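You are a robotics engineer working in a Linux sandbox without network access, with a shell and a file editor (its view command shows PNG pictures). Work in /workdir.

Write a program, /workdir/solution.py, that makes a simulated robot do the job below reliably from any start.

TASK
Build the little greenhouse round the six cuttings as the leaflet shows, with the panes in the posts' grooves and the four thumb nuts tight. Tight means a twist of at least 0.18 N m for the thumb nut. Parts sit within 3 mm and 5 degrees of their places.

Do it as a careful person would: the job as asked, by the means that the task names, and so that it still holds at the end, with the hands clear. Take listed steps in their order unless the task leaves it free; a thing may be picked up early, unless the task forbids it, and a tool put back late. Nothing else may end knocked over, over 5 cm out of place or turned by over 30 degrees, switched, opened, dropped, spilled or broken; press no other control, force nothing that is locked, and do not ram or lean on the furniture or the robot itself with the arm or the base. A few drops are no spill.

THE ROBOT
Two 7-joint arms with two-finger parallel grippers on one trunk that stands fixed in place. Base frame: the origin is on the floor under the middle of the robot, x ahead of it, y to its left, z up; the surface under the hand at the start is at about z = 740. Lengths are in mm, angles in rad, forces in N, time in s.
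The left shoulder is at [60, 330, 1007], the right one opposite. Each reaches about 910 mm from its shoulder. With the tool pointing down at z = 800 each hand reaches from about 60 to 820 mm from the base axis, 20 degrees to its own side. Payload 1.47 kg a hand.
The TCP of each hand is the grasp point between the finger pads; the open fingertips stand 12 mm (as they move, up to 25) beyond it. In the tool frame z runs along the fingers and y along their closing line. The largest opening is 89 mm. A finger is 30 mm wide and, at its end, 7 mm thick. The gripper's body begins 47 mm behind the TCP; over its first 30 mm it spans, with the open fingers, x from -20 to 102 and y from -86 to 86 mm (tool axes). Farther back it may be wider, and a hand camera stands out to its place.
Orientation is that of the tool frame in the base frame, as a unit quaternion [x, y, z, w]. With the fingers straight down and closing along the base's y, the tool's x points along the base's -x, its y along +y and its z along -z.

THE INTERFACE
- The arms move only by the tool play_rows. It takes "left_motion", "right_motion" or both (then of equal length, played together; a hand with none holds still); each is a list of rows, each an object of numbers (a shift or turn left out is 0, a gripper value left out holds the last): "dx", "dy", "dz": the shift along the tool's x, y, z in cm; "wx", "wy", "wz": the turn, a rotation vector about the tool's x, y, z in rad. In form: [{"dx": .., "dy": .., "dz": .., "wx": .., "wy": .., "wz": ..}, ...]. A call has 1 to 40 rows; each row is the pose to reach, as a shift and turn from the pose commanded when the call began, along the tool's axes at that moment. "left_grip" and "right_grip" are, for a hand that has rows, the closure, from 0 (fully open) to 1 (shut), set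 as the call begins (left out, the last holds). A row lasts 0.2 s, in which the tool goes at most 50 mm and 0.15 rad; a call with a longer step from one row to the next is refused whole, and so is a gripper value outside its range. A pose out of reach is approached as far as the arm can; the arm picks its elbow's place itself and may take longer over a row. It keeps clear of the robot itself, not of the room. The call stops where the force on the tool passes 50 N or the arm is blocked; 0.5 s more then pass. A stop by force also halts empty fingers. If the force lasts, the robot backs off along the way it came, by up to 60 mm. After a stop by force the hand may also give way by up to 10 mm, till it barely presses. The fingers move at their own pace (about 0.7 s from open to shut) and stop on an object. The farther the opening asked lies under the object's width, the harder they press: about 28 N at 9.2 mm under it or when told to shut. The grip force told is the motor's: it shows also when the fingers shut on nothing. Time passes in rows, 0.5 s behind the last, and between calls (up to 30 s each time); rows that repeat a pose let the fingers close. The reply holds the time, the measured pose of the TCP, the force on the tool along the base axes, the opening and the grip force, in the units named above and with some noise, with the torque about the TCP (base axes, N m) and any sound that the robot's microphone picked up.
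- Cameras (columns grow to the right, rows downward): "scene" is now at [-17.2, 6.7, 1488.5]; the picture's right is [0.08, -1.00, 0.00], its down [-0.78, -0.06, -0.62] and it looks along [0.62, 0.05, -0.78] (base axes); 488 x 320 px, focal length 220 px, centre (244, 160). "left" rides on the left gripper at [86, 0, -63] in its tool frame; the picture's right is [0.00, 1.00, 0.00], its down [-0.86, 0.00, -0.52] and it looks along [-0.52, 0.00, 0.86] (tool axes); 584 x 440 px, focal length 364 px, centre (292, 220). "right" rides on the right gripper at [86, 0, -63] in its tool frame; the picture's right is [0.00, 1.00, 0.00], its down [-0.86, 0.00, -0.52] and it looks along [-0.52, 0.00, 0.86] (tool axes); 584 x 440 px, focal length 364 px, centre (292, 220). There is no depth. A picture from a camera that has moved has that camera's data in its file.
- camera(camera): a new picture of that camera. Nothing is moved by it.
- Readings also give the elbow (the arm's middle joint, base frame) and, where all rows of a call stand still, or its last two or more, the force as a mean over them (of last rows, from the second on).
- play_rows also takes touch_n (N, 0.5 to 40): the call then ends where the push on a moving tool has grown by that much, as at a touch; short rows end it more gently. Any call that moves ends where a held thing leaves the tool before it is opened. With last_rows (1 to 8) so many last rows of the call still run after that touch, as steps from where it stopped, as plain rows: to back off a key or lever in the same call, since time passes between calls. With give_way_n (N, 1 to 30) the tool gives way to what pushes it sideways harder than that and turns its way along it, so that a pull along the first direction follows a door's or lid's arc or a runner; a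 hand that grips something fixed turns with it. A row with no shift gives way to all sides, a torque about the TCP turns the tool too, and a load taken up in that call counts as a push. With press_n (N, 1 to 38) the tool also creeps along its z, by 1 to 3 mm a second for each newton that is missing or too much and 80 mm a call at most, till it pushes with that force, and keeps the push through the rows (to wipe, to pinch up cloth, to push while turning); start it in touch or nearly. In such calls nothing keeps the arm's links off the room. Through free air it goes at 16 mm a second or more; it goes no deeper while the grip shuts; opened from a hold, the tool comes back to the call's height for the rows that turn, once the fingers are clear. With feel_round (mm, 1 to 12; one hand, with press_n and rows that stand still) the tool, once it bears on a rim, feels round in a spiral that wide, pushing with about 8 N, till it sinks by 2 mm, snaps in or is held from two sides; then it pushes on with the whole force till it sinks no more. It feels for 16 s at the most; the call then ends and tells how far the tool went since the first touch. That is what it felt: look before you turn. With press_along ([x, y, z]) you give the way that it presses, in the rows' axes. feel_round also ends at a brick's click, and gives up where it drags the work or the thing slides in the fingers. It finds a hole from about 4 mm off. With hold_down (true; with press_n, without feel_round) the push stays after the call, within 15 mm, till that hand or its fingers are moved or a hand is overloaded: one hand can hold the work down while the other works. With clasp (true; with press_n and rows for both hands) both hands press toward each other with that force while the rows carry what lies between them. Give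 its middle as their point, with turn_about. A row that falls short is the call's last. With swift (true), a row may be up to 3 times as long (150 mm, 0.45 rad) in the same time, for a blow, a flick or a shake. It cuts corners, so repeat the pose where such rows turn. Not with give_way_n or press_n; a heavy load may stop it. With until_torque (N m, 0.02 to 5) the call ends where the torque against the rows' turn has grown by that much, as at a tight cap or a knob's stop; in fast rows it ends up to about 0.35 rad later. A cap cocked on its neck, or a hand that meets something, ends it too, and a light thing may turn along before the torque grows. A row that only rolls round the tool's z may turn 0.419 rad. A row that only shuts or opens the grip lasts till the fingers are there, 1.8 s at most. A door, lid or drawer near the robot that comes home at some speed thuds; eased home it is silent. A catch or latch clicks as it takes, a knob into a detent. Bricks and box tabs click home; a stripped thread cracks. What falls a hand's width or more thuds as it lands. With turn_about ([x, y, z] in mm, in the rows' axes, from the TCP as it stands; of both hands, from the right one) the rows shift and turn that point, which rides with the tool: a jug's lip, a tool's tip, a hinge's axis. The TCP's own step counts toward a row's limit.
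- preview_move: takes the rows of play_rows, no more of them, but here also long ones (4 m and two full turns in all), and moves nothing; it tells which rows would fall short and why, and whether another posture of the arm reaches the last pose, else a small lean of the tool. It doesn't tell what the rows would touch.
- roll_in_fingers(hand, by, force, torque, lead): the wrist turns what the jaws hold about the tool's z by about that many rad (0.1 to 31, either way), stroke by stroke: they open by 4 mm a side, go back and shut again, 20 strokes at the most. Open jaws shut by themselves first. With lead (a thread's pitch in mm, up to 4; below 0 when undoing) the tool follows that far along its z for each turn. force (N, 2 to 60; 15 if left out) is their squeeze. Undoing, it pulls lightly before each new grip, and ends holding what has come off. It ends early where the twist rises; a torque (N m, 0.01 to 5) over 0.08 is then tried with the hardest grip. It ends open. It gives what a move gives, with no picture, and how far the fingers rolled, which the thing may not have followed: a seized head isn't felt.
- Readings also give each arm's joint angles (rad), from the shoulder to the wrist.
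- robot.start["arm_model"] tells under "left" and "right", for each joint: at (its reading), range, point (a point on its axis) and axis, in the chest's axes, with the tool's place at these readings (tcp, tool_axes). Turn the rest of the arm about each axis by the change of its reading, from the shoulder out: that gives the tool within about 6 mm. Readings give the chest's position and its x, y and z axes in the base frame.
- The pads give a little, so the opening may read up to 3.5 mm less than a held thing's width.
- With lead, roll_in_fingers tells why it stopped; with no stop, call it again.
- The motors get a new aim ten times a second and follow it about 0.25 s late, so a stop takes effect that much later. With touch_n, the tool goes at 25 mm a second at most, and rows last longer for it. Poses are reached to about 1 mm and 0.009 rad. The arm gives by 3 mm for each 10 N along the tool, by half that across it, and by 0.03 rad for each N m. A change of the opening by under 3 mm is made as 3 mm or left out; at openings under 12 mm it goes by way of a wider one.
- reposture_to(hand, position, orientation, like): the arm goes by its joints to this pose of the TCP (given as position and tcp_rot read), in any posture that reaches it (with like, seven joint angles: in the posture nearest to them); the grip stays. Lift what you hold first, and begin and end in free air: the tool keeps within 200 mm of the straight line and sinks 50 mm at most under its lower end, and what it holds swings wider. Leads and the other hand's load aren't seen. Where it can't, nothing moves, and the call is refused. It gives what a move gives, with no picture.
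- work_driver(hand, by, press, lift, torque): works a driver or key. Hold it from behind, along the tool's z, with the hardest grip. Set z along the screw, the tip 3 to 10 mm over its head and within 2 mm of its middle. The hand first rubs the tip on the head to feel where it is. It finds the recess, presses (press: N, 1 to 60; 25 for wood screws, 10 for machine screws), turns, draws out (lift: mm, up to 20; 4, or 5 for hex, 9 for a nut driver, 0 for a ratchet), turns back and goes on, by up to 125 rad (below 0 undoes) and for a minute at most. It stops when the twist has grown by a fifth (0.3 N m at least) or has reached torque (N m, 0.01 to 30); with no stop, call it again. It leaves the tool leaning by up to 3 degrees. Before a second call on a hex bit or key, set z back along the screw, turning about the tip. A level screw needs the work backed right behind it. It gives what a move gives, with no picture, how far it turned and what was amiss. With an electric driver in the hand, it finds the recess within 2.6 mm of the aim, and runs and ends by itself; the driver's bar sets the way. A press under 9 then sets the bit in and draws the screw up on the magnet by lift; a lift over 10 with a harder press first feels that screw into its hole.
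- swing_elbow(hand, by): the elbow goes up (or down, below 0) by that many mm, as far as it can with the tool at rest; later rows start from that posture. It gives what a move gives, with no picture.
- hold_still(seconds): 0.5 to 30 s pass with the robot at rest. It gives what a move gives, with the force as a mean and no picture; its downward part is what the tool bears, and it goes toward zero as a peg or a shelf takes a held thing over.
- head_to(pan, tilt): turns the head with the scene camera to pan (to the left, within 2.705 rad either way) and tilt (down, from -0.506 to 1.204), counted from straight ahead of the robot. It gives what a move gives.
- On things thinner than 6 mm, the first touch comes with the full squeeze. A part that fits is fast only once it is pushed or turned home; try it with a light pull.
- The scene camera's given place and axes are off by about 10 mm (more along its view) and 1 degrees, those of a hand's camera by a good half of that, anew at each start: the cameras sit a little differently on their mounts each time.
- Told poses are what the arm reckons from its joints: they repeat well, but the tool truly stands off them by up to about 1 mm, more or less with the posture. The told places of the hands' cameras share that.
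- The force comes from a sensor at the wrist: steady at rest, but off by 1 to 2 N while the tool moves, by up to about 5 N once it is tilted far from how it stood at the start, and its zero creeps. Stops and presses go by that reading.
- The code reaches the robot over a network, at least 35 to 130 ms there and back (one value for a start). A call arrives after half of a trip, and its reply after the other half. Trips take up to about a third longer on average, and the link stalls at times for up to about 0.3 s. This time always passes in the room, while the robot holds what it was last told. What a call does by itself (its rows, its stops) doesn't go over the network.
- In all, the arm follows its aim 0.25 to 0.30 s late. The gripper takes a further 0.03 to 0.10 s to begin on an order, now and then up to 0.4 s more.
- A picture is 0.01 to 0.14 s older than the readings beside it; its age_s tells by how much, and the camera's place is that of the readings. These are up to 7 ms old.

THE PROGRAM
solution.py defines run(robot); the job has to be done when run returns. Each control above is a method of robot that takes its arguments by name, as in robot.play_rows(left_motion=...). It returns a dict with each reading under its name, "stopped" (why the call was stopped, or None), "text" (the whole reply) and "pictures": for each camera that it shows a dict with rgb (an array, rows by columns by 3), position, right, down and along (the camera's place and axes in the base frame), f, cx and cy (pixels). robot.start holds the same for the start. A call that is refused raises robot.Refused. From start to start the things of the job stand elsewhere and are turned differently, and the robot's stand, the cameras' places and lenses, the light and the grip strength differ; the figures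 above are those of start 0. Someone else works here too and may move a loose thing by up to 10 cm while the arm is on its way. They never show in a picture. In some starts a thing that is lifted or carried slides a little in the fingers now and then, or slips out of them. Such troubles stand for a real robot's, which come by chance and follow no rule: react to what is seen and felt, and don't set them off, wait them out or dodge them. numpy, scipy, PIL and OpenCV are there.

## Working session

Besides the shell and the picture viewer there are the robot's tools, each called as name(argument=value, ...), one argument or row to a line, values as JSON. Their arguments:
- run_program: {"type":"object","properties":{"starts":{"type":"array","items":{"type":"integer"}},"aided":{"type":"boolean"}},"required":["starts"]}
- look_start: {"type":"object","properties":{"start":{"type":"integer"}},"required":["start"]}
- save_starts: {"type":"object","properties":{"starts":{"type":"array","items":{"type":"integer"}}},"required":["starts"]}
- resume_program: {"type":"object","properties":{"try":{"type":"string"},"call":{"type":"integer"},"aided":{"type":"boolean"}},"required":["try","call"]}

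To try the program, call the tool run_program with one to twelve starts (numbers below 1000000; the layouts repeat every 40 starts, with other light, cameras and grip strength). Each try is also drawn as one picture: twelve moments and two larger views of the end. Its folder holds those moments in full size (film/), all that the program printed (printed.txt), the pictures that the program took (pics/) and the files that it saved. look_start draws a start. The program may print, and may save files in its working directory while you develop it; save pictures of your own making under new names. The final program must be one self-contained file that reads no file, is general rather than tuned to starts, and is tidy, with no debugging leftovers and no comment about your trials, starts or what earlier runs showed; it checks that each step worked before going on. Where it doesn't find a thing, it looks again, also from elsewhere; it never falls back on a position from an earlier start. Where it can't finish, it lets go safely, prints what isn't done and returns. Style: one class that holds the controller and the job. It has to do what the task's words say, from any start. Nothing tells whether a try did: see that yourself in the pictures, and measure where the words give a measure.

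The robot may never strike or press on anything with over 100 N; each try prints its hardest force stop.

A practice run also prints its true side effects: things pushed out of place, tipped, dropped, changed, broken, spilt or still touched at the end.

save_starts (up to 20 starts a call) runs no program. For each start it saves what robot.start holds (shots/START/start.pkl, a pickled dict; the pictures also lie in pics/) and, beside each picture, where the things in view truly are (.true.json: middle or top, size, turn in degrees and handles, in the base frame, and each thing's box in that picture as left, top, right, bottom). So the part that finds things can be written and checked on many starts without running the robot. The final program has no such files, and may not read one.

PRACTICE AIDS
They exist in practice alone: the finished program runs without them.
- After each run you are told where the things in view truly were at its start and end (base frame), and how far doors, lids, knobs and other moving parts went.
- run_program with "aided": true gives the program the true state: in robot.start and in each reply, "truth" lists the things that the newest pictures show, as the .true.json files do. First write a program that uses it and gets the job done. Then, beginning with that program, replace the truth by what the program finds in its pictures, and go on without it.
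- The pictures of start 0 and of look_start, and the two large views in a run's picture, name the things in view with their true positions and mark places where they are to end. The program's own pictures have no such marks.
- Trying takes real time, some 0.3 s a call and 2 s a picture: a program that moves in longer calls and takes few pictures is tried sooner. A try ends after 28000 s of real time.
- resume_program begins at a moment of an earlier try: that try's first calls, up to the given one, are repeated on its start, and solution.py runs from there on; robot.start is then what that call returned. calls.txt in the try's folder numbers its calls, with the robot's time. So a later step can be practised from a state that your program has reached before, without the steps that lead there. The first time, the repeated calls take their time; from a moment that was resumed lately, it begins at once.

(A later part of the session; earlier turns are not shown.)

```bash
cd /workdir && cat src/c_sight.py
```

```text
# ---------------------------------------------------------------- pictures

def make_view(picture, mount, balance=1.0):
    """A picture with its camera's pose, its gradients and the fingers that stand in it."""
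    told = at(*picture['position'])
    axes = np.array([picture['right'], picture['down'], picture['along']]).T
    told[:3, :3] = Rotation.from_matrix(axes).as_matrix()
    image = cv2.GaussianBlur(np.asarray(picture['rgb'], np.float32), (0, 0), 0.7) * np.float32(balance)
    return SimpleNamespace(image=image, told=told, pose=told @ mount, f=float(picture['f']), fingers=solid(),
                           centre=np.array([picture['cx'], picture['cy']]) - 0.5, slopes=slopes(image))


def slopes(image):
    return [cv2.Sobel(image, cv2.CV_32F, dx, 1 - dx, scale=0.125) for dx in (1, 0)]


def project(view, points):
    """Pixels and depths of points."""
    q = (points - view.pose[:3, 3]) @ view.pose[:3, :3]
    depth = np.maximum(q[..., 2], 1.0)
    return q[..., :2] / depth[..., None] * view.f + view.centre, depth


def in_frame(view, pixels, border=3):
    return ((pixels > border) & (pixels < np.array(view.image.shape[1::-1]) - 1 - border)).all(-1)


def sample(image, pixels):
    pixels = np.asarray(pixels, np.float32)
    return cv2.remap(image, pixels[..., 0], pixels[..., 1], cv2.INTER_LINEAR)


def facing(eye, edges, T):
    """Edge samples as seen from the eye: places, directions, ways out of the part, and which show."""
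    sight = unit(carry(inv(T), eye) - edges[:, :3])
    along, face, other, radius = edges[:, 3:6], edges[:, 6:9], edges[:, 9:12], edges[:, 12:13]
    flank = unit(np.cross(along, sight)) * radius
    shown = np.where(radius[:, 0] == 0, np.maximum(dot(face, sight), dot(other, sight)) > 0.03,
                     np.minimum(dot(face, flank), dot(other, flank)) >= 0)
    out = np.where(radius == 0, np.cross(along, face) * np.sign(dot(np.cross(along, face), other))[:, None], flank)
    out = np.where((radius == 0) & (dot(face, sight)[:, None] < 0), face, out)
    turn = T[:3, :3].T
    return carry(T, edges[:, :3] + flank), along @ turn, out @ turn, shown & (abs(dot(along, sight)) < 0.99)


def find_edges(view, edges, T, blockers, reach):
    """For the edge samples in sight: where the picture has edges within reach px across them."""
    eye = view.pose[:3, 3]
    points, along, out, shown = facing(eye, edges, T)
    pixels, depth = project(view, points)
    shown &= in_frame(view, pixels) & (depth > 25)
    shown[shown] = ~hidden(eye, points[shown], joined(blockers, view.fingers), 1.2)
    if not shown.any():
        return None
    points, pixels = points[shown], pixels[shown]
    along, out = (unit(project(view, points + 0.1 * way[shown])[0] - pixels) for way in (along, out))
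    across = along[:, ::-1] * (-1, 1)
    across[dot(across, out) < 0] *= -1
    offsets = np.arange(-reach - 0.5, reach + 0.6, 0.5)
    grid = pixels[:, None] + across[:, None] * offsets[:, None]
    gx, gy = (sum(sample(g, grid + k * along[:, None]) for k in (-1, 0, 1)) / 3 for g in view.slopes)
    rise, drift = (gx * way[:, None, :1] + gy * way[:, None, 1:] for way in (across, along))
    steep = norm(rise, axis=2)
    fits = (edges[shown, 13:] == 0) | (rise.sum(2) < 0) | (rise[..., 0] < rise[..., 1] - 0.1 * steep)
    fits &= (steep > 2.0) & (steep > 1.5 * norm(drift, axis=2))
    a, b, c = steep[:, :-2], steep[:, 1:-1], steep[:, 2:]
    where = offsets[1:-1] + 0.25 * (a - c) / np.minimum(a - 2 * b + c, -1e-6)
    return SimpleNamespace(view=view, local=carry(inv(T), points), across=across, shown=shown,
                           found=dot(pixels, across)[:, None] + where,
                           strength=(fits[:, 1:-1] & (b > a) & (b >= c)) * b / (b + 5.0))


def fit(views, edges, T, slack, blockers, reaches_px=(8, 5, 3, 2), prior=None):
    """The pose near T at which the edges lie on the pictures' edges, and the share of them that do.

    slack is how far the pose may be from the prior, along (mm) and about (degrees) its own axes.
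    """
    prior = T if prior is None else prior
    stiffness = np.diag(1 / (np.array(slack) * np.repeat([1, np.pi / 180], 3)) ** 2)
    hits = total = 0
    for reach in reaches_px:
        sights = [s for s in (find_edges(view, edges, T, blockers, reach) for view in views) if s]
        for scale in np.linspace(0.5, 0.25, 4) * reach:
            off = inv(prior) @ T
            normal, pull = stiffness.copy(), stiffness @ np.r_[off[:3, 3], turn_of(off)]
            hits = total = 0
            for s in sights:
                pixels, depth = project(s.view, carry(T, s.local))
                misses = dot(pixels, s.across)[:, None] - s.found
                weights = s.strength / (1 + (misses / scale) ** 2) ** 2
                best = np.arange(len(misses)), weights.argmax(1)
                miss, weight = misses[best], weights[best]
                rate = np.c_[s.across * s.view.f, -dot(s.across, pixels - s.view.centre)] / depth[:, None]
                rate = rate @ s.view.pose[:3, :3].T @ T[:3, :3]
                rate = np.c_[rate, np.cross(s.local, rate)]
                normal += rate.T @ (rate * weight[:, None])
                pull += rate.T @ (weight * miss)
                hits += (s.strength[best] * (abs(miss) < 1.0)).sum()
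                total += len(miss)
            change = -np.linalg.solve(normal, pull)
            T = T @ step(change[:3], change[3:])
    return T, hits / max(total, 20)


def fit_seated(views, sort, goal, blockers):
    """The pose of a part that is in or just over its place, and its support."""
    slack = (0.5, 0.5, 4, 1, 1, 3) if sort is NUT else (1.5, 1.5, 4, 3, 3, 5)
    fits = [fit(views, sort.edges, goal @ at(z=z), slack, blockers, (5, 3, 2)) for z in (0, 4, 8, 12)]
    return max(fits, key=lambda found: found[1] - 0.005 * apart(found[0], goal))


def sits(off):
    """Whether a part that is off its place by this pose counts as seated."""
    return norm(off[:3, 3]) < 2.8 and np.degrees(norm(turn_of(off))) < 4


def fit_held(view, sort, in_hand, slack):
    """The pose in the tool's frame at which a held part shows best, if it has slid or turned or not."""
    edges, fits = carried(in_hand, sort.edges), []
    down = -view.tool[2, :3]
    for drop, turn in itertools.product((0, 4, 8) if slack[2] > 1 else (0,), (0, 5, -5) if slack[4] > 2 else (0,)):
        start = view.tool @ at(*(drop * down)) @ rot('y', turn)
        T, support = fit([view], edges, start, slack, solid(), (8, 5, 3, 2), view.tool)
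        fits.append((support * (0.93 if drop or turn else 1), inv(view.tool) @ T @ in_hand))
    return max(fits, key=lambda found: found[0])[::-1]


def pane_end(tool, sort, in_hand):
    """The bottom and the top corner of the held pane's end by the camera, and the way out of that end."""
    side = np.sign(in_hand[0, 0])
    corners = [(side * (sort.solid[0, 4, 0] + rim), 0, z) for rim, z in ((0, 1), (1, sort.top))]
    return carry(tool @ in_hand, corners), side * (tool @ in_hand)[:3, 0]


def fit_pane_end(view, sort, in_hand):
    """The pose in the tool's frame at which both corners of a held pane's end show best over the plain board."""
    corners, out = pane_end(at(), sort, in_hand)
    patch = np.array([along * out + across * in_hand[:3, 1] for along in (0.25, 0.5, 0.75, 1) for across in (-0.7, 0, 0.7)])
    points = np.array([corner + way * size * patch for corner, size in zip(corners, (2.0, 1.0)) for way in (-1, 1)])
    slides = np.array(list(itertools.product(np.arange(-2, 2.1, 0.5), np.arange(-1, 9.1, 0.5), np.arange(-9, 9.1, 0.2))))
    turns = Rotation.from_euler('y', slides[:, 2:], degrees=True).as_matrix()
    shifts = slides[:, :1] * out - slides[:, 1:2] * in_hand[:3, 2]
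    pixels = project(view, carry(view.tool, points.reshape(-1, 3) @ turns.transpose(0, 2, 1) + shifts[:, None]))[0]
    shades = sample(np.log(view.image[..., :2].sum(2) + 16), pixels).reshape(len(slides), 2, 2, -1).mean(3)
    steps = (shades[..., 0] - shades[..., 1]) * in_frame(view, pixels, 1).all(1)[:, None]
    steps = steps / np.maximum(steps.max(0), 0.03)
    best = np.argmax(steps.sum(1) - 0.02 * ((slides / (1, 3, 2.5)) ** 2).sum(1))
    return at(*shifts[best]) @ rot('y', slides[best, 2]) @ in_hand, steps[best].min()


def chroma(image):
    """Log ratios of red to green and of green to blue."""
    logs = np.log(image + 8.0)
    return logs[..., 0] - logs[..., 1], logs[..., 1] - logs[..., 2]


def white_balance(views, base):
    """Gains for red, green and blue that give the board round the base its own colour."""
    points = carry(base, [(x, y, 0) for x in range(-180, 140, 10) for y in range(-220, 221, 10) if abs(y) > 140 or x < -110])
    colours = []
    for view in views:
        pixels = project(view, points)[0]
        colours.append(sample(view.image, pixels[None])[0, in_frame(view, pixels)])
    red, yellow = np.median(chroma(np.vstack(colours)), axis=1) - BOARD_CHROMA
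    return np.exp(1.08 * np.array([-red, 0, yellow], np.float32))


def plan_view(view, image, corner, size, pitch):
    """The image laid on a level plane: row i and column j lie at corner + pitch * (i, j, 0)."""
    camera = np.array([[view.f, 0, view.centre[0]], [0, view.f, view.centre[1]], [0, 0, 1]])
    plane = np.array([[0, pitch, 0], [pitch, 0, 0], corner - view.pose[:3, 3]]).T
    return cv2.warpPerspective(image, camera @ view.pose[:3, :3].T @ plane, (int(size[1]), int(size[0])),
                               flags=cv2.INTER_LINEAR | cv2.WARP_INVERSE_MAP)


def clear_mask(view, boxes=solid()):
    """1 where the picture is covered neither by the hand's own fingers nor by the boxes."""
    mask = np.ones(view.image.shape[:2], np.float32)
    signs = np.array(list(itertools.product((1, -1), repeat=3)))
    for box in joined(view.fingers, boxes):
        pixels, depth = project(view, box[0] + (signs * (box[4] + 2)) @ box[1:4])
        if depth.max() > 20:
            cv2.fillConvexPoly(mask, cv2.convexHull(np.clip(pixels, -5000, 5000).astype(np.int32)), 0)
    return mask


def match_top(views, edges, z, low, high, turns, pitch):
    """How well the level edges fit at each turn and each place between low and high."""
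    size = np.ceil((np.array(high) - low) / pitch)
    corner = np.array([*low, z])
    field, cover = 0, 0
    for view in views:
        gx, gy = slopes(plan_view(view, view.image, corner, size, pitch))
        seen = cv2.erode(plan_view(view, clear_mask(view), corner, size, pitch), np.ones((5, 5))) > 0.99
        field = field + seen * ((gy + 1j * gx) ** 2).sum(2) / ((gx ** 2 + gy ** 2).sum(2) + 60)
        cover = cover + seen
    field = field / np.maximum(cover, min(len(views), 2))
    field = [cv2.GaussianBlur(part.astype(np.float32), (0, 0), 0.8) for part in (field.real, field.imag)]
    points, along = edges[:, 0] + 1j * edges[:, 1], edges[:, 3] + 1j * edges[:, 4]
    half = int(abs(points).max() / pitch) + 2
    scores = []
    for turn in np.exp(1j * np.radians(turns)):
        kernel = np.zeros((2 * half + 1,) * 2, complex)
        cells = np.round(points * turn / pitch)
        np.add.at(kernel, (cells.real.astype(int) + half, cells.imag.astype(int) + half), -(along * turn) ** 2)
        scores.append(sum(cv2.filter2D(f, -1, k / len(points), borderType=cv2.BORDER_CONSTANT)
                          for f, k in zip(field, (kernel.real, kernel.imag))))
    return np.array(scores)


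def peaks(score, count, radius):
    """The highest cells of a map that lie at least radius cells apart."""
    score = score.astype(np.float32)
    for _ in range(count):
        i, j = np.unravel_index(score.argmax(), score.shape)
        if score[i, j] <= 0:
            return
        yield i, j
        cv2.circle(score, (int(j), int(i)), int(radius), 0, -1)


def top_guesses(views, edges, low, high, turns, pitch, count):
    """Upright poses on the board at which the outlines of the part's upward faces show best."""
    level = edges[(edges[:, 8] == 1) & (edges[:, 5] == 0)]
    scores = sum(match_top(views, level[level[:, 2] == z], BOARD_Z + z, low, high, turns, pitch)
                 * np.mean(level[:, 2] == z) for z in np.unique(level[:, 2]))
    return [at(low[0] + i * pitch, low[1] + j * pitch, BOARD_Z) @ rot('z', turns[scores[:, i, j].argmax()])
            for i, j in peaks(scores.max(0), count, 20 / pitch)]


def colour_mask(view, colour):
    """How much each pixel looks like that colour, from 0 to 1, with a half where it can't be told."""
    red, yellow = chroma(view.image)
    pot, white = np.minimum(red - 0.2, red - yellow + 0.03), np.minimum(red + 0.05, 0.12 - np.maximum(red, yellow))
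    like = {'board': lambda: np.minimum(-0.02 - red, 0.06 - yellow),
            'pot': lambda: pot,
            'clay': lambda: np.minimum(red - 0.25, red - yellow - 0.08),
            'soil': lambda: np.maximum(np.minimum(pot, 0.1 - red + yellow), np.minimum(white, 0)),
            'brass': lambda: np.where(view.image[..., 1] > 245, 0, np.minimum(yellow - red - 0.3, yellow - 0.45))}[colour]()
    return np.clip(0.5 + 10 * like, 0, 1).astype(np.float32)


def colour_map(views, colour, corner, size, pitch, known=solid()):
    """The share of the views that show the colour at each place of a level plane, known things aside."""
    total = cover = 0
    for view in views:
        clear = clear_mask(view, known)
        total = total + plan_view(view, colour_mask(view, colour) * clear, corner, size, pitch)
        cover = cover + plan_view(view, clear, corner, size, pitch)
    return total / np.maximum(cover, 1)


def colour_guesses(views, sort, low, high, known, floors=(0,)):
    """Places between low and high, on one of the floors, with a spot of the part's colour and size that isn't known."""
    width, pitch, scores = 2 * sort.solid[0, 4, 0], 2.0, []
    corners = [np.array([*low, BOARD_Z + floor + 0.4 * width]) for floor in floors]
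    for corner in corners:
        share = colour_map(views, sort.colour, corner, np.ceil((np.array(high) - low) / pitch), pitch, known)
        near, far = (cv2.GaussianBlur(share, (0, 0), width * spread / pitch) for spread in (0.25, 0.8))
        scores.append(near - far - 0.15)
    places = [corners[np.argmax([score[i, j] for score in scores])] + (i * pitch, j * pitch, 0)
              for i, j in peaks(np.max(scores, 0), 12, 1.3 * width / pitch)]
    return [place for place in places if seeing(views, place)]


def evidence(views, sort, known):
    """For each view and each colour of the part: 1 where the picture has it, -1 where not, 0 where unknown."""
    return [(view, patches, cv2.GaussianBlur((2 * colour_mask(view, colour) - 1) * clear_mask(view, known), (0, 0), 1.5))
            for view in views for colour, patches in sort.skins.items()]


def coverage(signs, turns, places):
    """For each pose: the area of the part that has the right colour less the rest, and the area in sight."""
    score = area = 0
    for view, patches, sign in signs:
        points, normals = (np.float32(patches[:, k:k + 3] @ turns.transpose(0, 2, 1)) for k in (0, 3))
        points += places[:, None]
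        shown = np.maximum(0, np.einsum('hni,hi->hn', normals, unit(view.pose[:3, 3] - places)))
        values = sample(sign, project(view, points)[0])
        score, area = score + dot(shown, values), area + dot(shown, values != 0)
    return score, area


def likeness(signs, T):
    """How well the part's colours show in that pose, from -1 to 1."""
    score, area = coverage(signs, T[None, :3, :3], T[None, :3, 3])
    return score[0] / max(area[0], 100)


def tumble_guesses(signs, sort, place, random):
    """Poses near the place, turned any way, in which the part covers its colours best."""
    middle = sort.top / 2 * UP

    def rate(turns, places):
        return coverage(signs, turns.as_matrix(), places - turns.apply(middle))[0]

    turns, places = Rotation.random(1500, random_state=random), place + random.normal(0, 12, (1500, 3)) * (1, 1, 0.7)
    place = places[np.argsort(-rate(turns, places))[:20]].mean(0)
    places = place + random.normal(0, 3, (1500, 3))
    for spread in (3.0, 2.0, 1.5, 1.0, 0.6, 0.3, 0.0):
        axes, order, leaders = turns.apply(UP), np.argsort(-rate(turns, places)), []
        while len(order) and len(leaders) < 10:
            leaders.append(order[0])
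            order = order[axes[order] @ axes[order[0]] < 0.8]
        again = np.repeat(leaders, 60 if spread else 1)
        jolt = spread * (np.arange(len(again)) % 60 > 0)[:, None]
        turns = Rotation.from_rotvec(0.07 * jolt * random.normal(size=(len(again), 3))) * turns[again]
        places = places[again] + jolt * random.normal(size=(len(again), 3))
    return [step(p, w) @ at(*-middle) for p, w in zip(places[:3], turns[:3].as_rotvec())]


def fit_tumbled(views, sort, place, known, blockers, random):
    """The pose of a part near the place that may lie any way, and how well it shows."""
    signs, fits = evidence(views, sort, known), []
    for T in tumble_guesses(signs, sort, place, random):
        T, support = fit(views, sort.edges, T, (2, 2, 2, 5, 5, 5), blockers, (6, 4, 3, 2))
        fits.append((T, support, likeness(signs, T)))
    return max(fits, key=lambda found: found[1] + found[2])


def edge_field(view):
    """At each pixel the direction across an edge, with its angle doubled; the clearer the edge, the longer."""
    gx, gy = view.slopes
    field = ((gx + 1j * gy) ** 2).sum(2) / ((gx ** 2 + gy ** 2).sum(2) + 25) * clear_mask(view)
    return cv2.GaussianBlur(np.float32(np.dstack([field.real, field.imag])), (0, 0), 1.5)


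def edginess(views, points, ways):
    """For each row of points: how well the views show edges that run these ways there."""
    total = count = 0
    for view in views:
        pixels = project(view, points)[0]
        dx, dy = np.moveaxis(unit(project(view, points + ways)[0] - pixels), -1, 0)
        field = sample(view.field, pixels)
        total = total + field[..., 0] * (dy * dy - dx * dx) - 2 * field[..., 1] * dx * dy
        count = count + in_frame(view, pixels)
    return (total / np.maximum(count, 3)).mean(1)


def segments(view):
    """The rays to both ends of each straight edge in the picture."""
    found = cv2.createLineSegmentDetector().detect(np.clip(view.image.mean(2), 0, 255).astype(np.uint8))[0]
    ends = np.zeros((0, 2, 2)) if found is None else found.reshape(-1, 2, 2)
    ends = ends[norm(ends[:, 1] - ends[:, 0], axis=1) > 24]
    return unit(np.dstack([(ends - view.centre) / view.f, np.ones((len(ends), 2))]) @ view.pose[:3, :3].T)


def space_lines(views, low, high, known, count):
    """The ends of the clearest straight edges in space between low and high that belong to nothing known."""
    for view in views:
        view.field, view.rays = edge_field(view), segments(view)
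    lines, scores, chosen = [np.zeros((0, 2, 3))], [[]], []
    for a, b in itertools.permutations(views, 2):
        eye, other = a.pose[:3, 3], b.pose[:3, 3]
        planes = unit(np.cross(b.rays[:, 0], b.rays[:, 1]))
        depths = (planes @ (other - eye))[:, None] / (np.einsum('iek,jk->ije', a.rays, planes) + 1e-9)
        ends = eye + depths[..., None] * a.rays[:, None]
        sight = unit(ends.mean(2) - other)
        between = dot(np.cross(b.rays[:, 0], sight), np.cross(sight, b.rays[:, 1])) > 0
        ends = ends[between & ((ends > [*low, TABLE_Z - 3]) & (ends < [*high, BOARD_Z + 220])).all((2, 3))]
        lengths = norm(ends[:, 1] - ends[:, 0], axis=1)
        if len(ends):
            points = np.linspace(ends[:, 0], ends[:, 1], 7, axis=1)
            lines.append(ends)
            scores.append((edginess(views, points, (ends[:, 1:] - ends[:, :1]) / 100) - 0.25) * np.minimum(lengths, 90))
    lines, scores = np.concatenate(lines), np.concatenate(scores)
    for k in np.argsort(-scores)[:1500]:
        dots = solid(*[block(0, 0, z, z, x, y) for x, y, z in np.linspace(*lines[k], 5)])
        if (len(chosen) < count and scores[k] > 0 and (gaps(dots, known, 5) > 3).sum() > 1
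                and all(norm(np.cross(lines[k] - a, unit(b - a)), axis=1).max() > 6 for a, b in chosen)):
            chosen.append(lines[k])
    return chosen


def fallen_guesses(views, sort, low, high, known):
    """Poses of a part between low and high, turned any way, in which its edges run along those in the pictures."""
    turns, guesses = np.array([rot('x', angle) for angle in range(0, 360, 3)]), []
    for a, b in space_lines(views, low, high, known, 12):
        line = step((a + b) / 2, Rotation.align_vectors([b - a], [(1, 0, 0)])[0].as_rotvec())
        poses = np.concatenate([line @ rot('z', way) @ at(x=slide) @ turns @ inv(spine) for way in (0, 180)
                                for spine, half in sort.spines
                                for slide in np.arange(-half - 3, half + 4, 5) if abs(slide) + norm(b - a) / 2 < half + 9]
                               + [np.zeros((0, 4, 4))])
        poses = poses[bottoms(poses, sort.solid) > TABLE_Z - 6] if len(poses) else poses
        if len(poses):
            axes = poses[:, :3, :3].transpose(0, 2, 1)
            scores = edginess(seeing(views, (a + b) / 2), sort.wire[:, :3] @ axes + poses[:, None, :3, 3], sort.wire[:, 3:6] @ axes)
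            free = (k for k in np.argsort(-scores)[:40] if gap(moved(poses[k], sort.solid), known) > -6)
            guesses += [(scores[k], poses[k]) for k in itertools.islice(free, 1) if scores[k] > 0.25]
    return sorted(guesses, key=lambda guess: -guess[0])


def fit_fallen(views, sort, place, known, blockers):
    """The pose of a straight-edged part near the place that may lie any way, and how well it shows."""
    fits = [(at(*place), 0, 0)]
    for score, T in fallen_guesses(views, sort, place[:2] - 130, place[:2] + 130, known)[:5]:
        for turn in range(0, 360, 90 if sort is POST else 360):
            pose, support = fit(views, sort.fallen, righted(sort, T) @ rot('z', turn), (4, 4, 4, 5, 5, 5), blockers)
            fits += [(pose, support, score)] * bool(gap(moved(pose, sort.solid), known) > -3.5)
    return max(fits, key=lambda found: found[1] + found[2])


def spot_base(view):
    """Rough places of the base in the scene picture: wooden oblongs with the blue board round them."""
    corner, pitch = np.array([300.0, -600.0, BOARD_Z + 12]), 4.0
    warm = plan_view(view, sum(chroma(view.image)), corner, (175, 300), pitch)
    wood, blue = (np.clip(0.5 + 8 * (way * (warm - np.median(warm)) - 0.12), 0, 1) for way in (1, -1))
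    inner, outer = (62, 48), (82, 68)
    share = np.prod(inner) / np.prod(outer)
    border = (cv2.blur(blue, outer) - share * cv2.blur(blue, inner)) / (1 - share)
    return [at(corner[0] + i * pitch, corner[1] + j * pitch, BOARD_Z)
            for i, j in peaks(cv2.blur(wood, inner) * border - 0.12, 2, 50)]


def solve_mount(views, sightings):
    """The camera's offset on its mount, from several sightings of the base and from the open fingers.

    Also gives the base's pose and how well the sightings agree, in mm.
    """
    marks = np.array([(x, y, z) for x, y in CORNERS for z in (BASE_TOP, 80)])
    tips = np.array([(0, OPEN / 2, 8), (0, -OPEN / 2, 8)])
    in_camera = [carry(inv(view.pose) @ T, marks) for view, T in zip(views, sightings)]
    first = levelled(sightings[0], BOARD_Z)
    slack = np.array([7, 7, 7, 0.012, 0.012, 0.012, 100, 100, 0.7, 0.002, 0.002, 1])

    def misses(x, tips_seen):
        mount, places = step(x[:3], x[3:6]), carry(first @ step(x[6:9], x[9:]), marks)
        rows = [np.ravel(carry(view.told @ mount, q) - places) / 1.5 for view, q in zip(views, in_camera)]
        if tips_seen is not None:
            rows.append(np.ravel(carry(LENS @ mount, tips_seen) - tips) / 0.05)
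        return np.concatenate([x / slack] + rows)

    best = least_squares(misses, np.zeros(12), x_scale=slack, loss='soft_l1', args=(None,))
    lens = LENS @ step(best.x[:3], best.x[3:6])
    from_tool = [SimpleNamespace(**{**vars(view), 'pose': lens, 'fingers': solid()}) for view in views]
    T, support = fit(from_tool, FINGER_EDGES, at(), (1, 1, 1, 0.3, 0.3, 0.3), solid(), (8, 6, 3, 2))
    if support > 0.5:
        best = least_squares(misses, best.x, x_scale=slack, args=(carry(inv(lens) @ T, tips),))
    return step(best.x[:3], best.x[3:6]), first @ step(best.x[6:9], best.x[9:]), 1.5 * best.fun[12:].std()


def seeing(views, point, count=5):
    """The nearest views that have the point in clear sight."""
    def clear(view):
        return in_frame(view, project(view, point)[0], 20) and not hidden(view.pose[:3, 3], point[None], view.fingers, 6)[0]
    return sorted(filter(clear, views), key=lambda view: norm(view.pose[:3, 3] - point))[:count]


def fit_part(views, sort, T, blockers, upright):
    """Fits a part that stands on the board, or one that may lie any way."""
    slack = (6, 6, 0.7, 0.3, 0.3, 10) if upright else (6, 6, 6, 15, 15, 15)
    return fit(seeing(views, carry(T, sort.top / 2 * UP)), sort.signs, T, slack, blockers, (5, 3, 2))


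def standing(views, sort, low, high, known, blockers):
    """Poses and support of all between low and high that looks like that sort of part standing upright."""
    count = len(sort.seats) + 4
    if sort is POT or sort is NUT:
        guesses = []
        for place in colour_guesses(views, sort, low, high, known):
            near, turns = seeing(views, place), range(0, 90, 6) if sort is POT else [0]
            guesses += [T for T in top_guesses(near, sort.signs, place[:2] - 45, place[:2] + 45, turns, 1.0, 2)
                        if norm(T[:2, 3] - place[:2]) < 20]
    elif sort is POST:
        guesses = [T @ rot('z', turn) for T in top_guesses(views, sort.signs, low, high, range(0, 90, 8), 1.0, count)
                   for turn in range(0, 360, 90)]
    else:
        guesses = top_guesses(views, sort.signs, low, high, range(0, 180, 2), 2.0, count)
    return sorted((fit_part(views, sort, T, blockers, True) for T in guesses), key=lambda found: -found[1])


def survey_board(views, base):
    """The board's lowest and highest corner, and the solid that the leaflet behind the base takes up."""
    pitch, corner = 4.0, base[:3, 3] - (400, 700, 0)
    share = colour_map(views, 'board', corner, (200, 350), pitch)
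    blue = cv2.morphologyEx((share > 0.5).astype(np.uint8), cv2.MORPH_OPEN, np.ones((5, 5)))
    labels = cv2.connectedComponents(blue, connectivity=4)[1]
    board = labels == np.bincount(labels[50:150, 100:250].ravel())[1:].argmax() + 1
    rows, columns = (np.nonzero(board.sum(axis) > 15)[0] for axis in (1, 0))
    low, high = (corner[:2] + pitch * np.array([rows[k], columns[k]]) for k in (0, -1))
    foot = 125 + np.argmax(share[127:, 150:200].mean(1) < 0.4)
    strip = np.nonzero(board[foot + 5:foot + 12].mean(0) > 0.5)[0]
    right, left = strip[strip < 175].max(initial=100), strip[strip > 175].min(initial=250)
    leaning = at(corner[0] + pitch * foot, corner[1], BOARD_Z) @ rot('y', LEAFLET_LEAN)
    low[0] = fit(views, brink_edges(), at(low[0], base[1, 3], BOARD_Z), (4, 0.01, 0.3, 0.01, 0.01, 0.3), solid())[0][0, 3]
    return low, high, moved(leaning, solid((-2, 150, pitch * right, pitch * left, -20, LEAFLET_HEIGHT)))
```

```bash
cd /workdir && sed -n 1,420p src/e_job.py
```

```text
# ---------------------------------------------------------------- the controller and the job

class Setback(Exception):
    """A step didn't work out."""


def new_part(sort, pose, seat=None):
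    return SimpleNamespace(kind=sort, pose=pose, seat=seat, lost=False, parked=0, in_hand=None, width=None)


def board_goal(pose, cost):
    return SimpleNamespace(pose=pose, seat=None, above=LIFT, cost=cost)


class Greenhouse:
    """Moves the arms, keeps track of the parts and builds the greenhouse."""

    def __init__(self, robot):
        self.robot = robot
        self.now = robot.start
        self.mount = {hand: at() for hand in SIDES}
        self.balance = {hand: 1.0 for hand in SIDES}
        self.opening = {hand: OPEN for hand in SIDES}
        self.held = {hand: None for hand in SIDES}
        self.base = self.base_home = self.board = None
        self.keep_free = solid()
        self.parts = []
        self.holders = []
        self.failed = {hand: [] for hand in SIDES}
        self.upset = False
        self.fixtures = solid((250, 1200, -1500, 1500, 0, 955))
        self.random = np.random.default_rng(0)

    # ------------------------------------------------------------ where things are

    def tcp(self, hand):
        T = at(*self.now[hand + '_position'])
        T[:3, :3] = Rotation.from_quat(self.now[hand + '_tcp_rot']).as_matrix()
        return T

    def roll(self, hand):
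        return SIDES[hand] * np.degrees(self.now[hand + '_joint angles'][6])

    def winding(self, hand):
        """How far the upper arm has turned round itself; the farther, the sooner the shoulder meets its limit."""
        return abs(np.degrees(self.now[hand + '_joint angles'][2]))

    def pose(self, part):
        return part.pose if part.seat is None else self.base @ part.seat

    def loose(self, sort):
        return [part for part in self.parts if part.kind is sort and part.seat is None]

    def free_seats(self, sort):
        return [seat for seat in sort.seats if not any(part.seat is seat for part in self.parts)]

    def solids(self, *but, opaque=False):
        """The parts, apart from those named and those in a hand."""
        but += tuple(self.held.values())
        return joined(*[moved(self.pose(part), part.kind.solid) for part in self.parts
                        if not any(part is other for other in but) and not (opaque and part.kind in PANES)])

    def obstacles(self, *but, squeeze=0.0):
        base = solid() if self.base is None else moved(self.base, BASE.solid)
        return joined(self.fixtures, base, shrunk(self.solids(*but), squeeze))

    def blockers(self, *but):
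        """What may hide a part from a camera."""
        return joined(moved(self.base, BASE.solid), self.solids(*but, opaque=True))

    def body(self, hand):
        """The gripper with what it holds, in the tool's frame."""
        part = self.held[hand]
        if part is None:
            return gripper(self.opening[hand])
        return joined(gripper(part.width), moved(part.in_hand, part.kind.solid))

    # ------------------------------------------------------------ moving

    def call(self, control, **arguments):
        """Uses one of the robot's controls and keeps its readings."""
        try:
            reply = getattr(self.robot, control)(**arguments)
        except self.robot.Refused as why:
            raise Setback(f'{control} was refused: {why}') from why
        if control != 'camera':
            self.now = reply
        return reply

    def play(self, hand, poses, start=None, opening=None, **options):
        """Takes the tool through the poses; returns why it was stopped, or None."""
        if opening is not None:
            self.opening[hand] = opening
            options[hand + '_grip'] = float(np.clip(1 - opening / OPEN, 0, 1))
        poses, start, stopped = list(poses), self.tcp(hand) if start is None else start, None
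        while poses and not stopped:
            back, rows = inv(start), []
            while poses and len(rows) < 40 and (not rows or norm(turn_of(back @ poses[0])) < 2.6):
                start = poses.pop(0)
                values = np.r_[carry(back, start[:3, 3]) / 10, turn_of(back @ start)]
                rows.append(dict(zip(('dx', 'dy', 'dz', 'wx', 'wy', 'wz'), values.tolist())))
            stopped = self.call('play_rows', **{hand + '_motion': rows}, **options)['stopped']
        part = self.held[hand]
        if part is not None and ('left the tool' in (stopped or '') or self.now[hand + '_grip_width'] < part.width - 8):
            self.held[hand], part.pose, part.lost = None, self.tcp(hand) @ part.in_hand, True
            log('SLIP', part.kind.name, part.pose[:3, 3], 'since', self.now['clock'] - DEV.t_shut, 'from', DEV.p_shut)  #D
            raise Setback(f'a {part.kind.name} slipped out')
        return stopped

    def shift(self, hand, way, stride=20.0, start=None, **options):
        """Moves the tool in a straight line without turning it."""
        start = self.tcp(hand) if start is None else start
        count = int(np.ceil(norm(way) / stride))
        return self.play(hand, [at(*(np.multiply(way, k / count))) @ start for k in range(1, count + 1)], start, **options)

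    def nudge(self, hand, now, goal, point, stride=10.0, **options):
        """Brings a point of the tool's frame nearest to its place at the goal, in the arm's own whole steps."""
        first, last = (Rotation.from_matrix(T[:3, :3]).as_euler('ZYX', degrees=True) for T in (now, goal))
        turns = np.round(2 * wrap(last - first)) / 2

        def pose(share, way):
            return step(now[:3, 3] + share * way, Rotation.from_euler('ZYX', first + share * turns, degrees=True).as_rotvec())

        way = np.round(carry(goal, point) - carry(pose(1, np.zeros(3)), point))
        count = int(np.ceil(max(norm(way) / stride, norm(turns) / 4)))
        return self.play(hand, [pose(min(1, (k + 1) / count), way) for k in range(count + 1)], now, **options) if count else None

    def set_fingers(self, hand, opening):
        self.play(hand, [self.tcp(hand)] * 2, opening=opening)
        return self.now[hand + '_grip_width']

    def harm(self, hand, poses, things):
        """How much would come of it if the held part slipped out along these poses of the tool."""
        part = self.held[hand]
        poses = poses @ part.in_hand
        middles, lowest = poses[:, :2, 3] + part.kind.top / 2 * poses[:, :2, 2], bottoms(poses, part.kind.solid)
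        reach, tops = extents(things)[:, :2] + 10, things[:, 0, 2] + extents(things)[:, 2]
        below = (abs(middles[:, None] - things[:, 0, :2]) < reach).all(2) & (tops < lowest[:, None] + 5)
        floors = np.where(below, tops, TABLE_Z).max(1)
        brink = np.exp(-np.maximum(middles[:, 0] - self.board[0][0], -40) / 50)
        return (0.3 + 3 * brink + (lowest - floors) / 40 * (1 + 8 * brink) + 2 * (floors > BOARD_Z + 1)).sum()

    def low_ways(self, hand, start, goal, things, tight):
        """Ways that keep the held part just above whatever it passes, the most harmless first."""
        body, ways = self.body(hand), []
        direct = glide(hand, start, goal, 25, 6, self.roll(hand))
        low, high = np.sort([start[:2, 3], goal[:2, 3]], axis=0) + [(-60, -60), (150, 60)]
        for k in range(40):
            via = direct[self.random.integers(len(direct))].copy()
            via[:2, 3] = self.random.uniform(low, high) if k else via[:2, 3]
            line = np.concatenate([[start], glide(hand, start, via, 25, 6, self.roll(hand)), glide(hand, via, goal, 25, 6, None)])
            line[1:-1, 2, 3] += BOARD_Z + 16 - bottoms(line[1:-1], body)
            todo = np.arange(1, len(line) - 1)
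            for _ in range(24):
                todo = todo[tight(line[todo])] if len(todo) else todo
                line[todo, 2, 3] += 10
            index = np.arange(len(line))
            line[:, 2, 3] = (line[:, 2, 3] - 50 * np.maximum(abs(index - index[:, None]) - 1, 0)).max(1)
            line = [start, *line, goal]
            rows = np.concatenate([np.linspace(A, B, 1 + int(apart(A, B) / 26), endpoint=False) for A, B in zip(line, line[1:])])
            ways.append((self.harm(hand, rows, things), line[1:-1]))
        return [way for _, way in sorted(ways, key=lambda way: way[0])]

    def route(self, hand, start, goal):
        """Poses that lead to the goal within reach and clear of everything, or None."""
        body, things, empty = self.body(hand), self.obstacles(), self.held[hand] is None
        room = [gap(moved(T, body), things) for T in (start, goal)]
        spare_now, bend_now, _ = np.ravel(arm_state(hand, start))

        def tight(poses):
            need = np.minimum(*[min(0.6 * clear, clear - 1) + 0.15 * norm(poses[:, :2, 3] - T[:2, 3], axis=1)
                                for T, clear in zip((start, goal), room)])
            return gaps(moved(poses, body), things, 15).reshape(len(poses), -1).min(1) < np.minimum(need, 14)

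        def passable(poses):
            spare, bend, _ = arm_state(hand, poses)
            return spare.min() >= min(1, spare_now - 1) and bend.min() >= min(15, bend_now - 3) and not tight(poses).any()

        def ways():
            if empty or apart(start, goal) < 130:
                yield []
            if not empty:
                yield from self.low_ways(hand, start, goal, things, tight)
            for height, lean in itertools.product([*range(820, 1000, 22), 1040, 1100], (False, True)):
                yield [raised(hand, T, height, lean) for T in (start, goal)]
            for lean in (False, True) * 60:
                height = self.random.uniform(850, 1130)
                yield [raised(hand, T, height - self.random.uniform(0, 60), lean, *self.random.uniform((0, -80), (120, 80)))
                       for T in (start, goal)]

        for way in ways():
            stations = [start, *way, goal]
            legs = [(A, B, self.roll(hand) if i < 2 else None)
                    for i, (A, B) in enumerate(zip(stations, stations[1:])) if B is goal or not np.allclose(A, B)]
            if passable(np.concatenate([glide(hand, A, B, 8, 2.5, roll) for A, B, roll in legs])):
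                legs = [glide(hand, A, B, *((45, 7.5) if empty else (26, 6.5)), roll) for A, B, roll in legs]
                empty or self.dev_route(hand, start, goal, way, np.concatenate(legs), things)  #D
                return [T for leg in legs for T in [*leg, *leg[-1:]][:None if len(leg) > 2 else -1]] + [goal]
        return None

    def travel(self, hand, goal, opening=None):
        """Takes the tool to the goal round whatever is in the way, with the other hand aside."""
        self.rest(*(other for other in SIDES if other != hand))
        if self.held[hand] is None and self.winding(hand) > 55 and apart(self.tcp(hand), goal) > 70:
            self.rest(hand)
        self.go(hand, goal, opening)

    def headroom(self, hand):
        """How far the hand has to rise straight up for its part to be free of the board, rods, grooves and pockets."""
        part, things = self.held[hand], self.obstacles()
        if part is None:
            return 0
        body = moved(self.tcp(hand) @ part.in_hand, shrunk(part.kind.solid, 1.5))
        return next((z for z in range(0, 190, 3) if gap(moved([at(z=z - 12), at(z=z)], body), things) > 0), LIFT)

    def go(self, hand, goal, opening=None):
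        if opening is not None and opening > self.opening[hand] and gap(moved(self.tcp(hand), gripper(opening)), self.obstacles()) < 2:
            self.go(hand, goal)
            return self.set_fingers(hand, opening)
        if opening is not None:
            self.opening[hand] = opening
        rise = self.headroom(hand)
        poses = self.route(hand, at(z=rise) @ self.tcp(hand), goal)
        if poses is None and self.tcp(hand)[2, 3] < 1000 and reaches(hand, goal):
            rise += 60
            poses = self.route(hand, at(z=rise) @ self.tcp(hand), goal)
        stopped = 'no clear way' if poses is None else self.shift(hand, rise * UP, 5) or self.play(hand, poses, opening=opening)
        if apart(self.tcp(hand), goal) > 10 or norm(turn_of(inv(goal) @ self.tcp(hand))) > 0.06:
            self.failed[hand].append((goal, 8))
            log('  short', goal[:3, 3], goal[:3, 2], goal[:3, 0], np.ravel(arm_state(hand, goal)), (inv(goal) @ self.tcp(hand))[:3, 3], np.degrees(turn_of(inv(goal) @ self.tcp(hand))), np.degrees(self.now[hand + '_joint angles']), self.now['text'][:200].replace('\n', ' '))  #D
            raise Setback(f'the {hand} hand did not arrive ({stopped or "out of reach"})')

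    def rest(self, *hands):
        """Puts hands aside, out of the other's way and of the scene camera's view, and unwinds their shoulders."""
        for hand in hands:
            home = at(330, 500 * SIDES[hand], 1080) @ DOWN
            if apart(self.tcp(hand), home) > 20:
                self.go(hand, home)
            if self.winding(hand) > 20:
                log('  unwind', hand, np.degrees(self.now[hand + '_joint angles']))  #D
                self.call('reposture_to', hand=hand, position=self.now[hand + '_position'],
                          orientation=self.now[hand + '_tcp_rot'], like=REST_POSTURE)

    # ------------------------------------------------------------ looking

    def snap(self, hand):
        """A picture from the hand's camera; its tool is the most exact reading of the tool's pose."""
        view = make_view(self.call('camera', camera=hand)['pictures'][hand], self.mount[hand], self.balance[hand])
        view.tool = view.told @ inv(LENS)
        view.fingers = moved(view.tool, fingers(self.now[hand + '_grip_width']))
        self.dev_view(hand, view)  #D
        return view

    def viewpoint(self, hand, point, distance, turn, slant):
        """A pose of the tool from which its camera sees the point, leaning no more than it must; or None.

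        With no slant the camera looks straight down; with the camera's own slant the fingers do.
        """
        toward, things = at(*point) @ rot('z', bearing(point - SHOULDERS[hand])), self.obstacles()
        for tilt in (0, 10, -10, 20, -20, 30, 40):
            T = toward @ rot('y', -tilt) @ rot('z', turn) @ rot('y', slant) @ at(z=distance) @ NADIR @ inv(LENS)
            if reaches(hand, [T, T @ at(z=10)]) and gap(moved(T, gripper(OPEN)), things) > 15:
                return T
        return None

    def look(self, hand, point, distance, turns=(0,), slant=0.0):
        """Pictures of the point with the camera turned these ways, as far as the hand gets there."""
        views = []
        for turn in turns:
            T = self.viewpoint(hand, np.array(point, float), distance, turn, slant)
            try:
                if T is not None:
                    self.travel(hand, T, OPEN)
                    views.append(self.snap(hand))
            except Setback:
                pass
        return views

    def look_round(self, point, distance):
        """Pictures of the point from all sides, by the hand that gets round it best."""
        turns = (-130, -60, 0, 60, 130)
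        hands = sorted(SIDES, key=lambda hand: norm(point - SHOULDERS[hand]))
        hand = min(hands, key=lambda hand: max(1, sum(self.viewpoint(hand, point, distance, turn, SLANT) is None
                                                      for turn in turns)))
        return self.look(hand, point, distance, turns, SLANT)

    def spot(self):
        """The base's rough place, from the scene camera."""
        self.rest(*SIDES)
        for pan, tilt in ((0, 0.85), (0.3, 0.8), (-0.3, 0.8), (0, 0.65), (0, 1.0)):
            self.call('head_to', pan=pan, tilt=tilt)
            yield from spot_base(make_view(self.call('camera', camera='scene')['pictures']['scene'], at()))

    def sight_base(self, views, near):
        """The base's pose and its support, from anywhere round a rough place."""
        top = BASE.edges if self.free_seats(ROOF) else carried(ROOF.seats[0], ROOF.edges)
        T = top_guesses(views, top, near[:2, 3] - 230, near[:2, 3] + 230, range(-12, 13, 2), 2.0, 1)[0]
        return fit(views, top, T, (20, 20, 20, 3, 3, 3), solid())

    def calibrate(self, hand):
        """Finds how the hand's camera sits on its mount, and with that the base; returns the pictures."""
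        for rough in self.spot() if self.base is None else [self.base] * 2:
            views = self.look(hand, carry(rough, BASE_TOP * UP), 400, (0, -100, -50, 50, 100))
            sightings = [(view, *self.sight_base([view], rough)) for view in views]
            sightings = [(view, T) for view, T, support in sightings if support > 0.3]
            if len(sightings) >= 3:
                mount, base, scatter = solve_mount(*zip(*sightings))
                log('calibrate', hand, len(sightings), scatter, base[:3, 3])  #D
                if scatter < 2.5:
                    self.mount[hand], self.base = mount, levelled(base, BOARD_Z)
                    for view in views:
                        view.pose = view.told @ mount
                    self.balance[hand] = white_balance(views, self.base)
                    views[0].image *= self.balance[hand]
                    return views[:1]
        raise Setback('the base was not found')

    def scan(self, hand, distance, spots):
        return [view for x, y in spots
                for view in self.look(hand, carry(self.base_home, (x, y * SIDES[hand], BASE_TOP)), distance)]

    def survey(self):
        """Finds the base, the board, the leaflet and all the parts."""
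        views = []
        for hand in SIDES:
            views += self.calibrate(hand)
            self.base_home = self.base
            views += self.scan(hand, 400, ((-110, 40), (-90, 230), (-90, 430), (110, 430), (110, 230)))
        low, high, leaflet = survey_board(views, self.base)
        self.board, self.fixtures = (low, high), joined(leaflet, furniture(low, high))
        log('board', low - self.base[:2, 3], high - self.base[:2, 3], carry(inv(self.base), leaflet[0, 0] - leaflet[0, 1] * 74 - leaflet[0, 3] * 107.5), leaflet[0, 4, 1])  #D
        self.find_missing(views)
        for pane in self.loose(SHORT_PANE) + self.loose(LONG_PANE):
            holders = [block(8, 10, 0, HOLDER_TOP, side * pane.kind.solid[0, 4, 0] * 2 / 3) for side in (1, -1)]
            self.fixtures = joined(self.fixtures, moved(pane.pose, solid(*holders)))
            self.holders.append(levelled(pane.pose, BOARD_Z))

    def missing(self, sort):
        return len(sort.seats) - sum(part.kind is sort for part in self.parts)

    def add(self, sort, T):
        """Takes a sighting for a missing part if nothing else is known to be there."""
        middle = moved(T, solid(block(1, 1, sort.top / 2, sort.top / 2)))
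        twins = [moved(self.pose(part), part.kind.solid[:2]) for part in self.parts if part.kind.colour == sort.colour]
        clear = gap(middle, joined(*twins)) > 3 and gap(middle, self.obstacles()) > -4
        self.missing(sort) and log('  add', sort.name, clear, T[:3, 3] - self.base[:3, 3], tilt_of(T), self.dev_error(sort, T))  #D
        if self.missing(sort) and clear:
            self.parts.append(new_part(sort, T))

    def alike(self, sort):
        """The known things that could be taken for that sort: those of its colour, or else all with straight edges."""
        if sort.colour:
            return joined(*[moved(self.pose(part), sort.solid) for part in self.parts if part.kind is sort])
        bodies = [moved(self.pose(part), part.kind.solid[:2]) for part in self.parts]
        return joined(self.fixtures[:1], moved(self.base, BASE.solid[:1]), *bodies)

    def find(self, sorts, views, low, high, floors=(0,)):
        """Adds the missing parts that the views show between low and high; looks closer at tumbled ones."""
        for sort in filter(self.missing, sorts):
            for T, support in standing(views, sort, low, high, self.alike(sort), self.blockers()):
                on_board = (T[:2, 3] > self.board[0] + 3).all() and (T[:2, 3] < self.board[1] - 3).all()
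                support > 0.25 and self.missing(sort) and log('  standing', sort.name, support, on_board)  #D
                if support > sort.enough and (on_board or sort not in (POT, NUT)):
                    self.add(sort, T)
        for sort in sorts:
            seen = []
            while self.missing(sort) and len(seen) < (6 if sort.colour else 3):
                places = (colour_guesses(views, sort, low, high, self.alike(sort), floors) if sort.colour else
                          [middle_of(sort, T) for _, T in fallen_guesses(views, sort, low, high, self.alike(sort))])
                places = [place for place in places if all(norm(place - other) > 25 for other in seen)
                          and gap(moved(at(*place), solid(block(1, 1, 0, 1))), self.fixtures) > -4]
                if not places:
                    break
                seen.append(places[0])
                self.study(sort, places[0])

    def study(self, sort, place):
        """Looks closely for a missing part near the place that may lie any way."""
        views = self.look_round(place, 300 if sort in (*PANES, ROOF) else 230)
        self.dev_study(sort, place, views)  #D
        if len(views) >= 2:
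            known, blockers = self.alike(sort), self.blockers()
            T, support, like = (fit_tumbled(views, sort, place, known, blockers, self.random) if sort.colour else
                                fit_fallen(views, sort, place, known, blockers))
            log('  study', sort.name, len(views), place - self.base[:3, 3], support, like)  #D
            if support > 0.3 and like > 0.2:
                self.add(sort, T)

    def find_missing(self, views=()):
        """Searches the whole board for missing parts, from nearer if these views don't show them."""
        order = (ROOF, POST, LONG_PANE, SHORT_PANE, POT, NUT)
        low, high = self.board[0] - 45, self.board[1] + 95
        low[1] -= 50
        if views:
            self.find(order, views, low, high)
        if any(map(self.missing, order)):
            spots = [(x, y) for x in (-150, -10) for y in (70, 240, 410)] + [(150, 410), (150, 260)]
            self.find(order, self.scan('left', 320, spots) + self.scan('right', 320, spots), low, high, FLOORS)

    def find_lost(self):
        """Looks for each part that was not where it was thought to be, first round about that place."""
        self.dev_refind()  #D
        for part in [part for part in self.parts if part.lost]:
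            self.parts = [other for other in self.parts if other is not part]
            place = np.r_[part.pose[:2, 3], BOARD_Z + 20]
            views = self.look_round(place, 340)
            self.dev_study(part.kind, place, views)  #D
            self.find_at_seats(part.kind, views, place)
            self.find([part.kind], views, place[:2] - 170, place[:2] + 170, FLOORS)
            if self.missing(part.kind):
                self.find_missing()

    def find_at_seats(self, sort, views, place):
        """Adds a missing part that has come to rest in or just over a seat near the place."""
        for seat in self.free_seats(sort):
            goal = self.base @ seat
            near = seeing(views, carry(goal, sort.top * UP))
            if near and norm(goal[:2, 3] - place[:2]) < 40 and self.missing(sort):
                T, support = fit_seated(near, sort, goal, self.solids(opaque=True))
```

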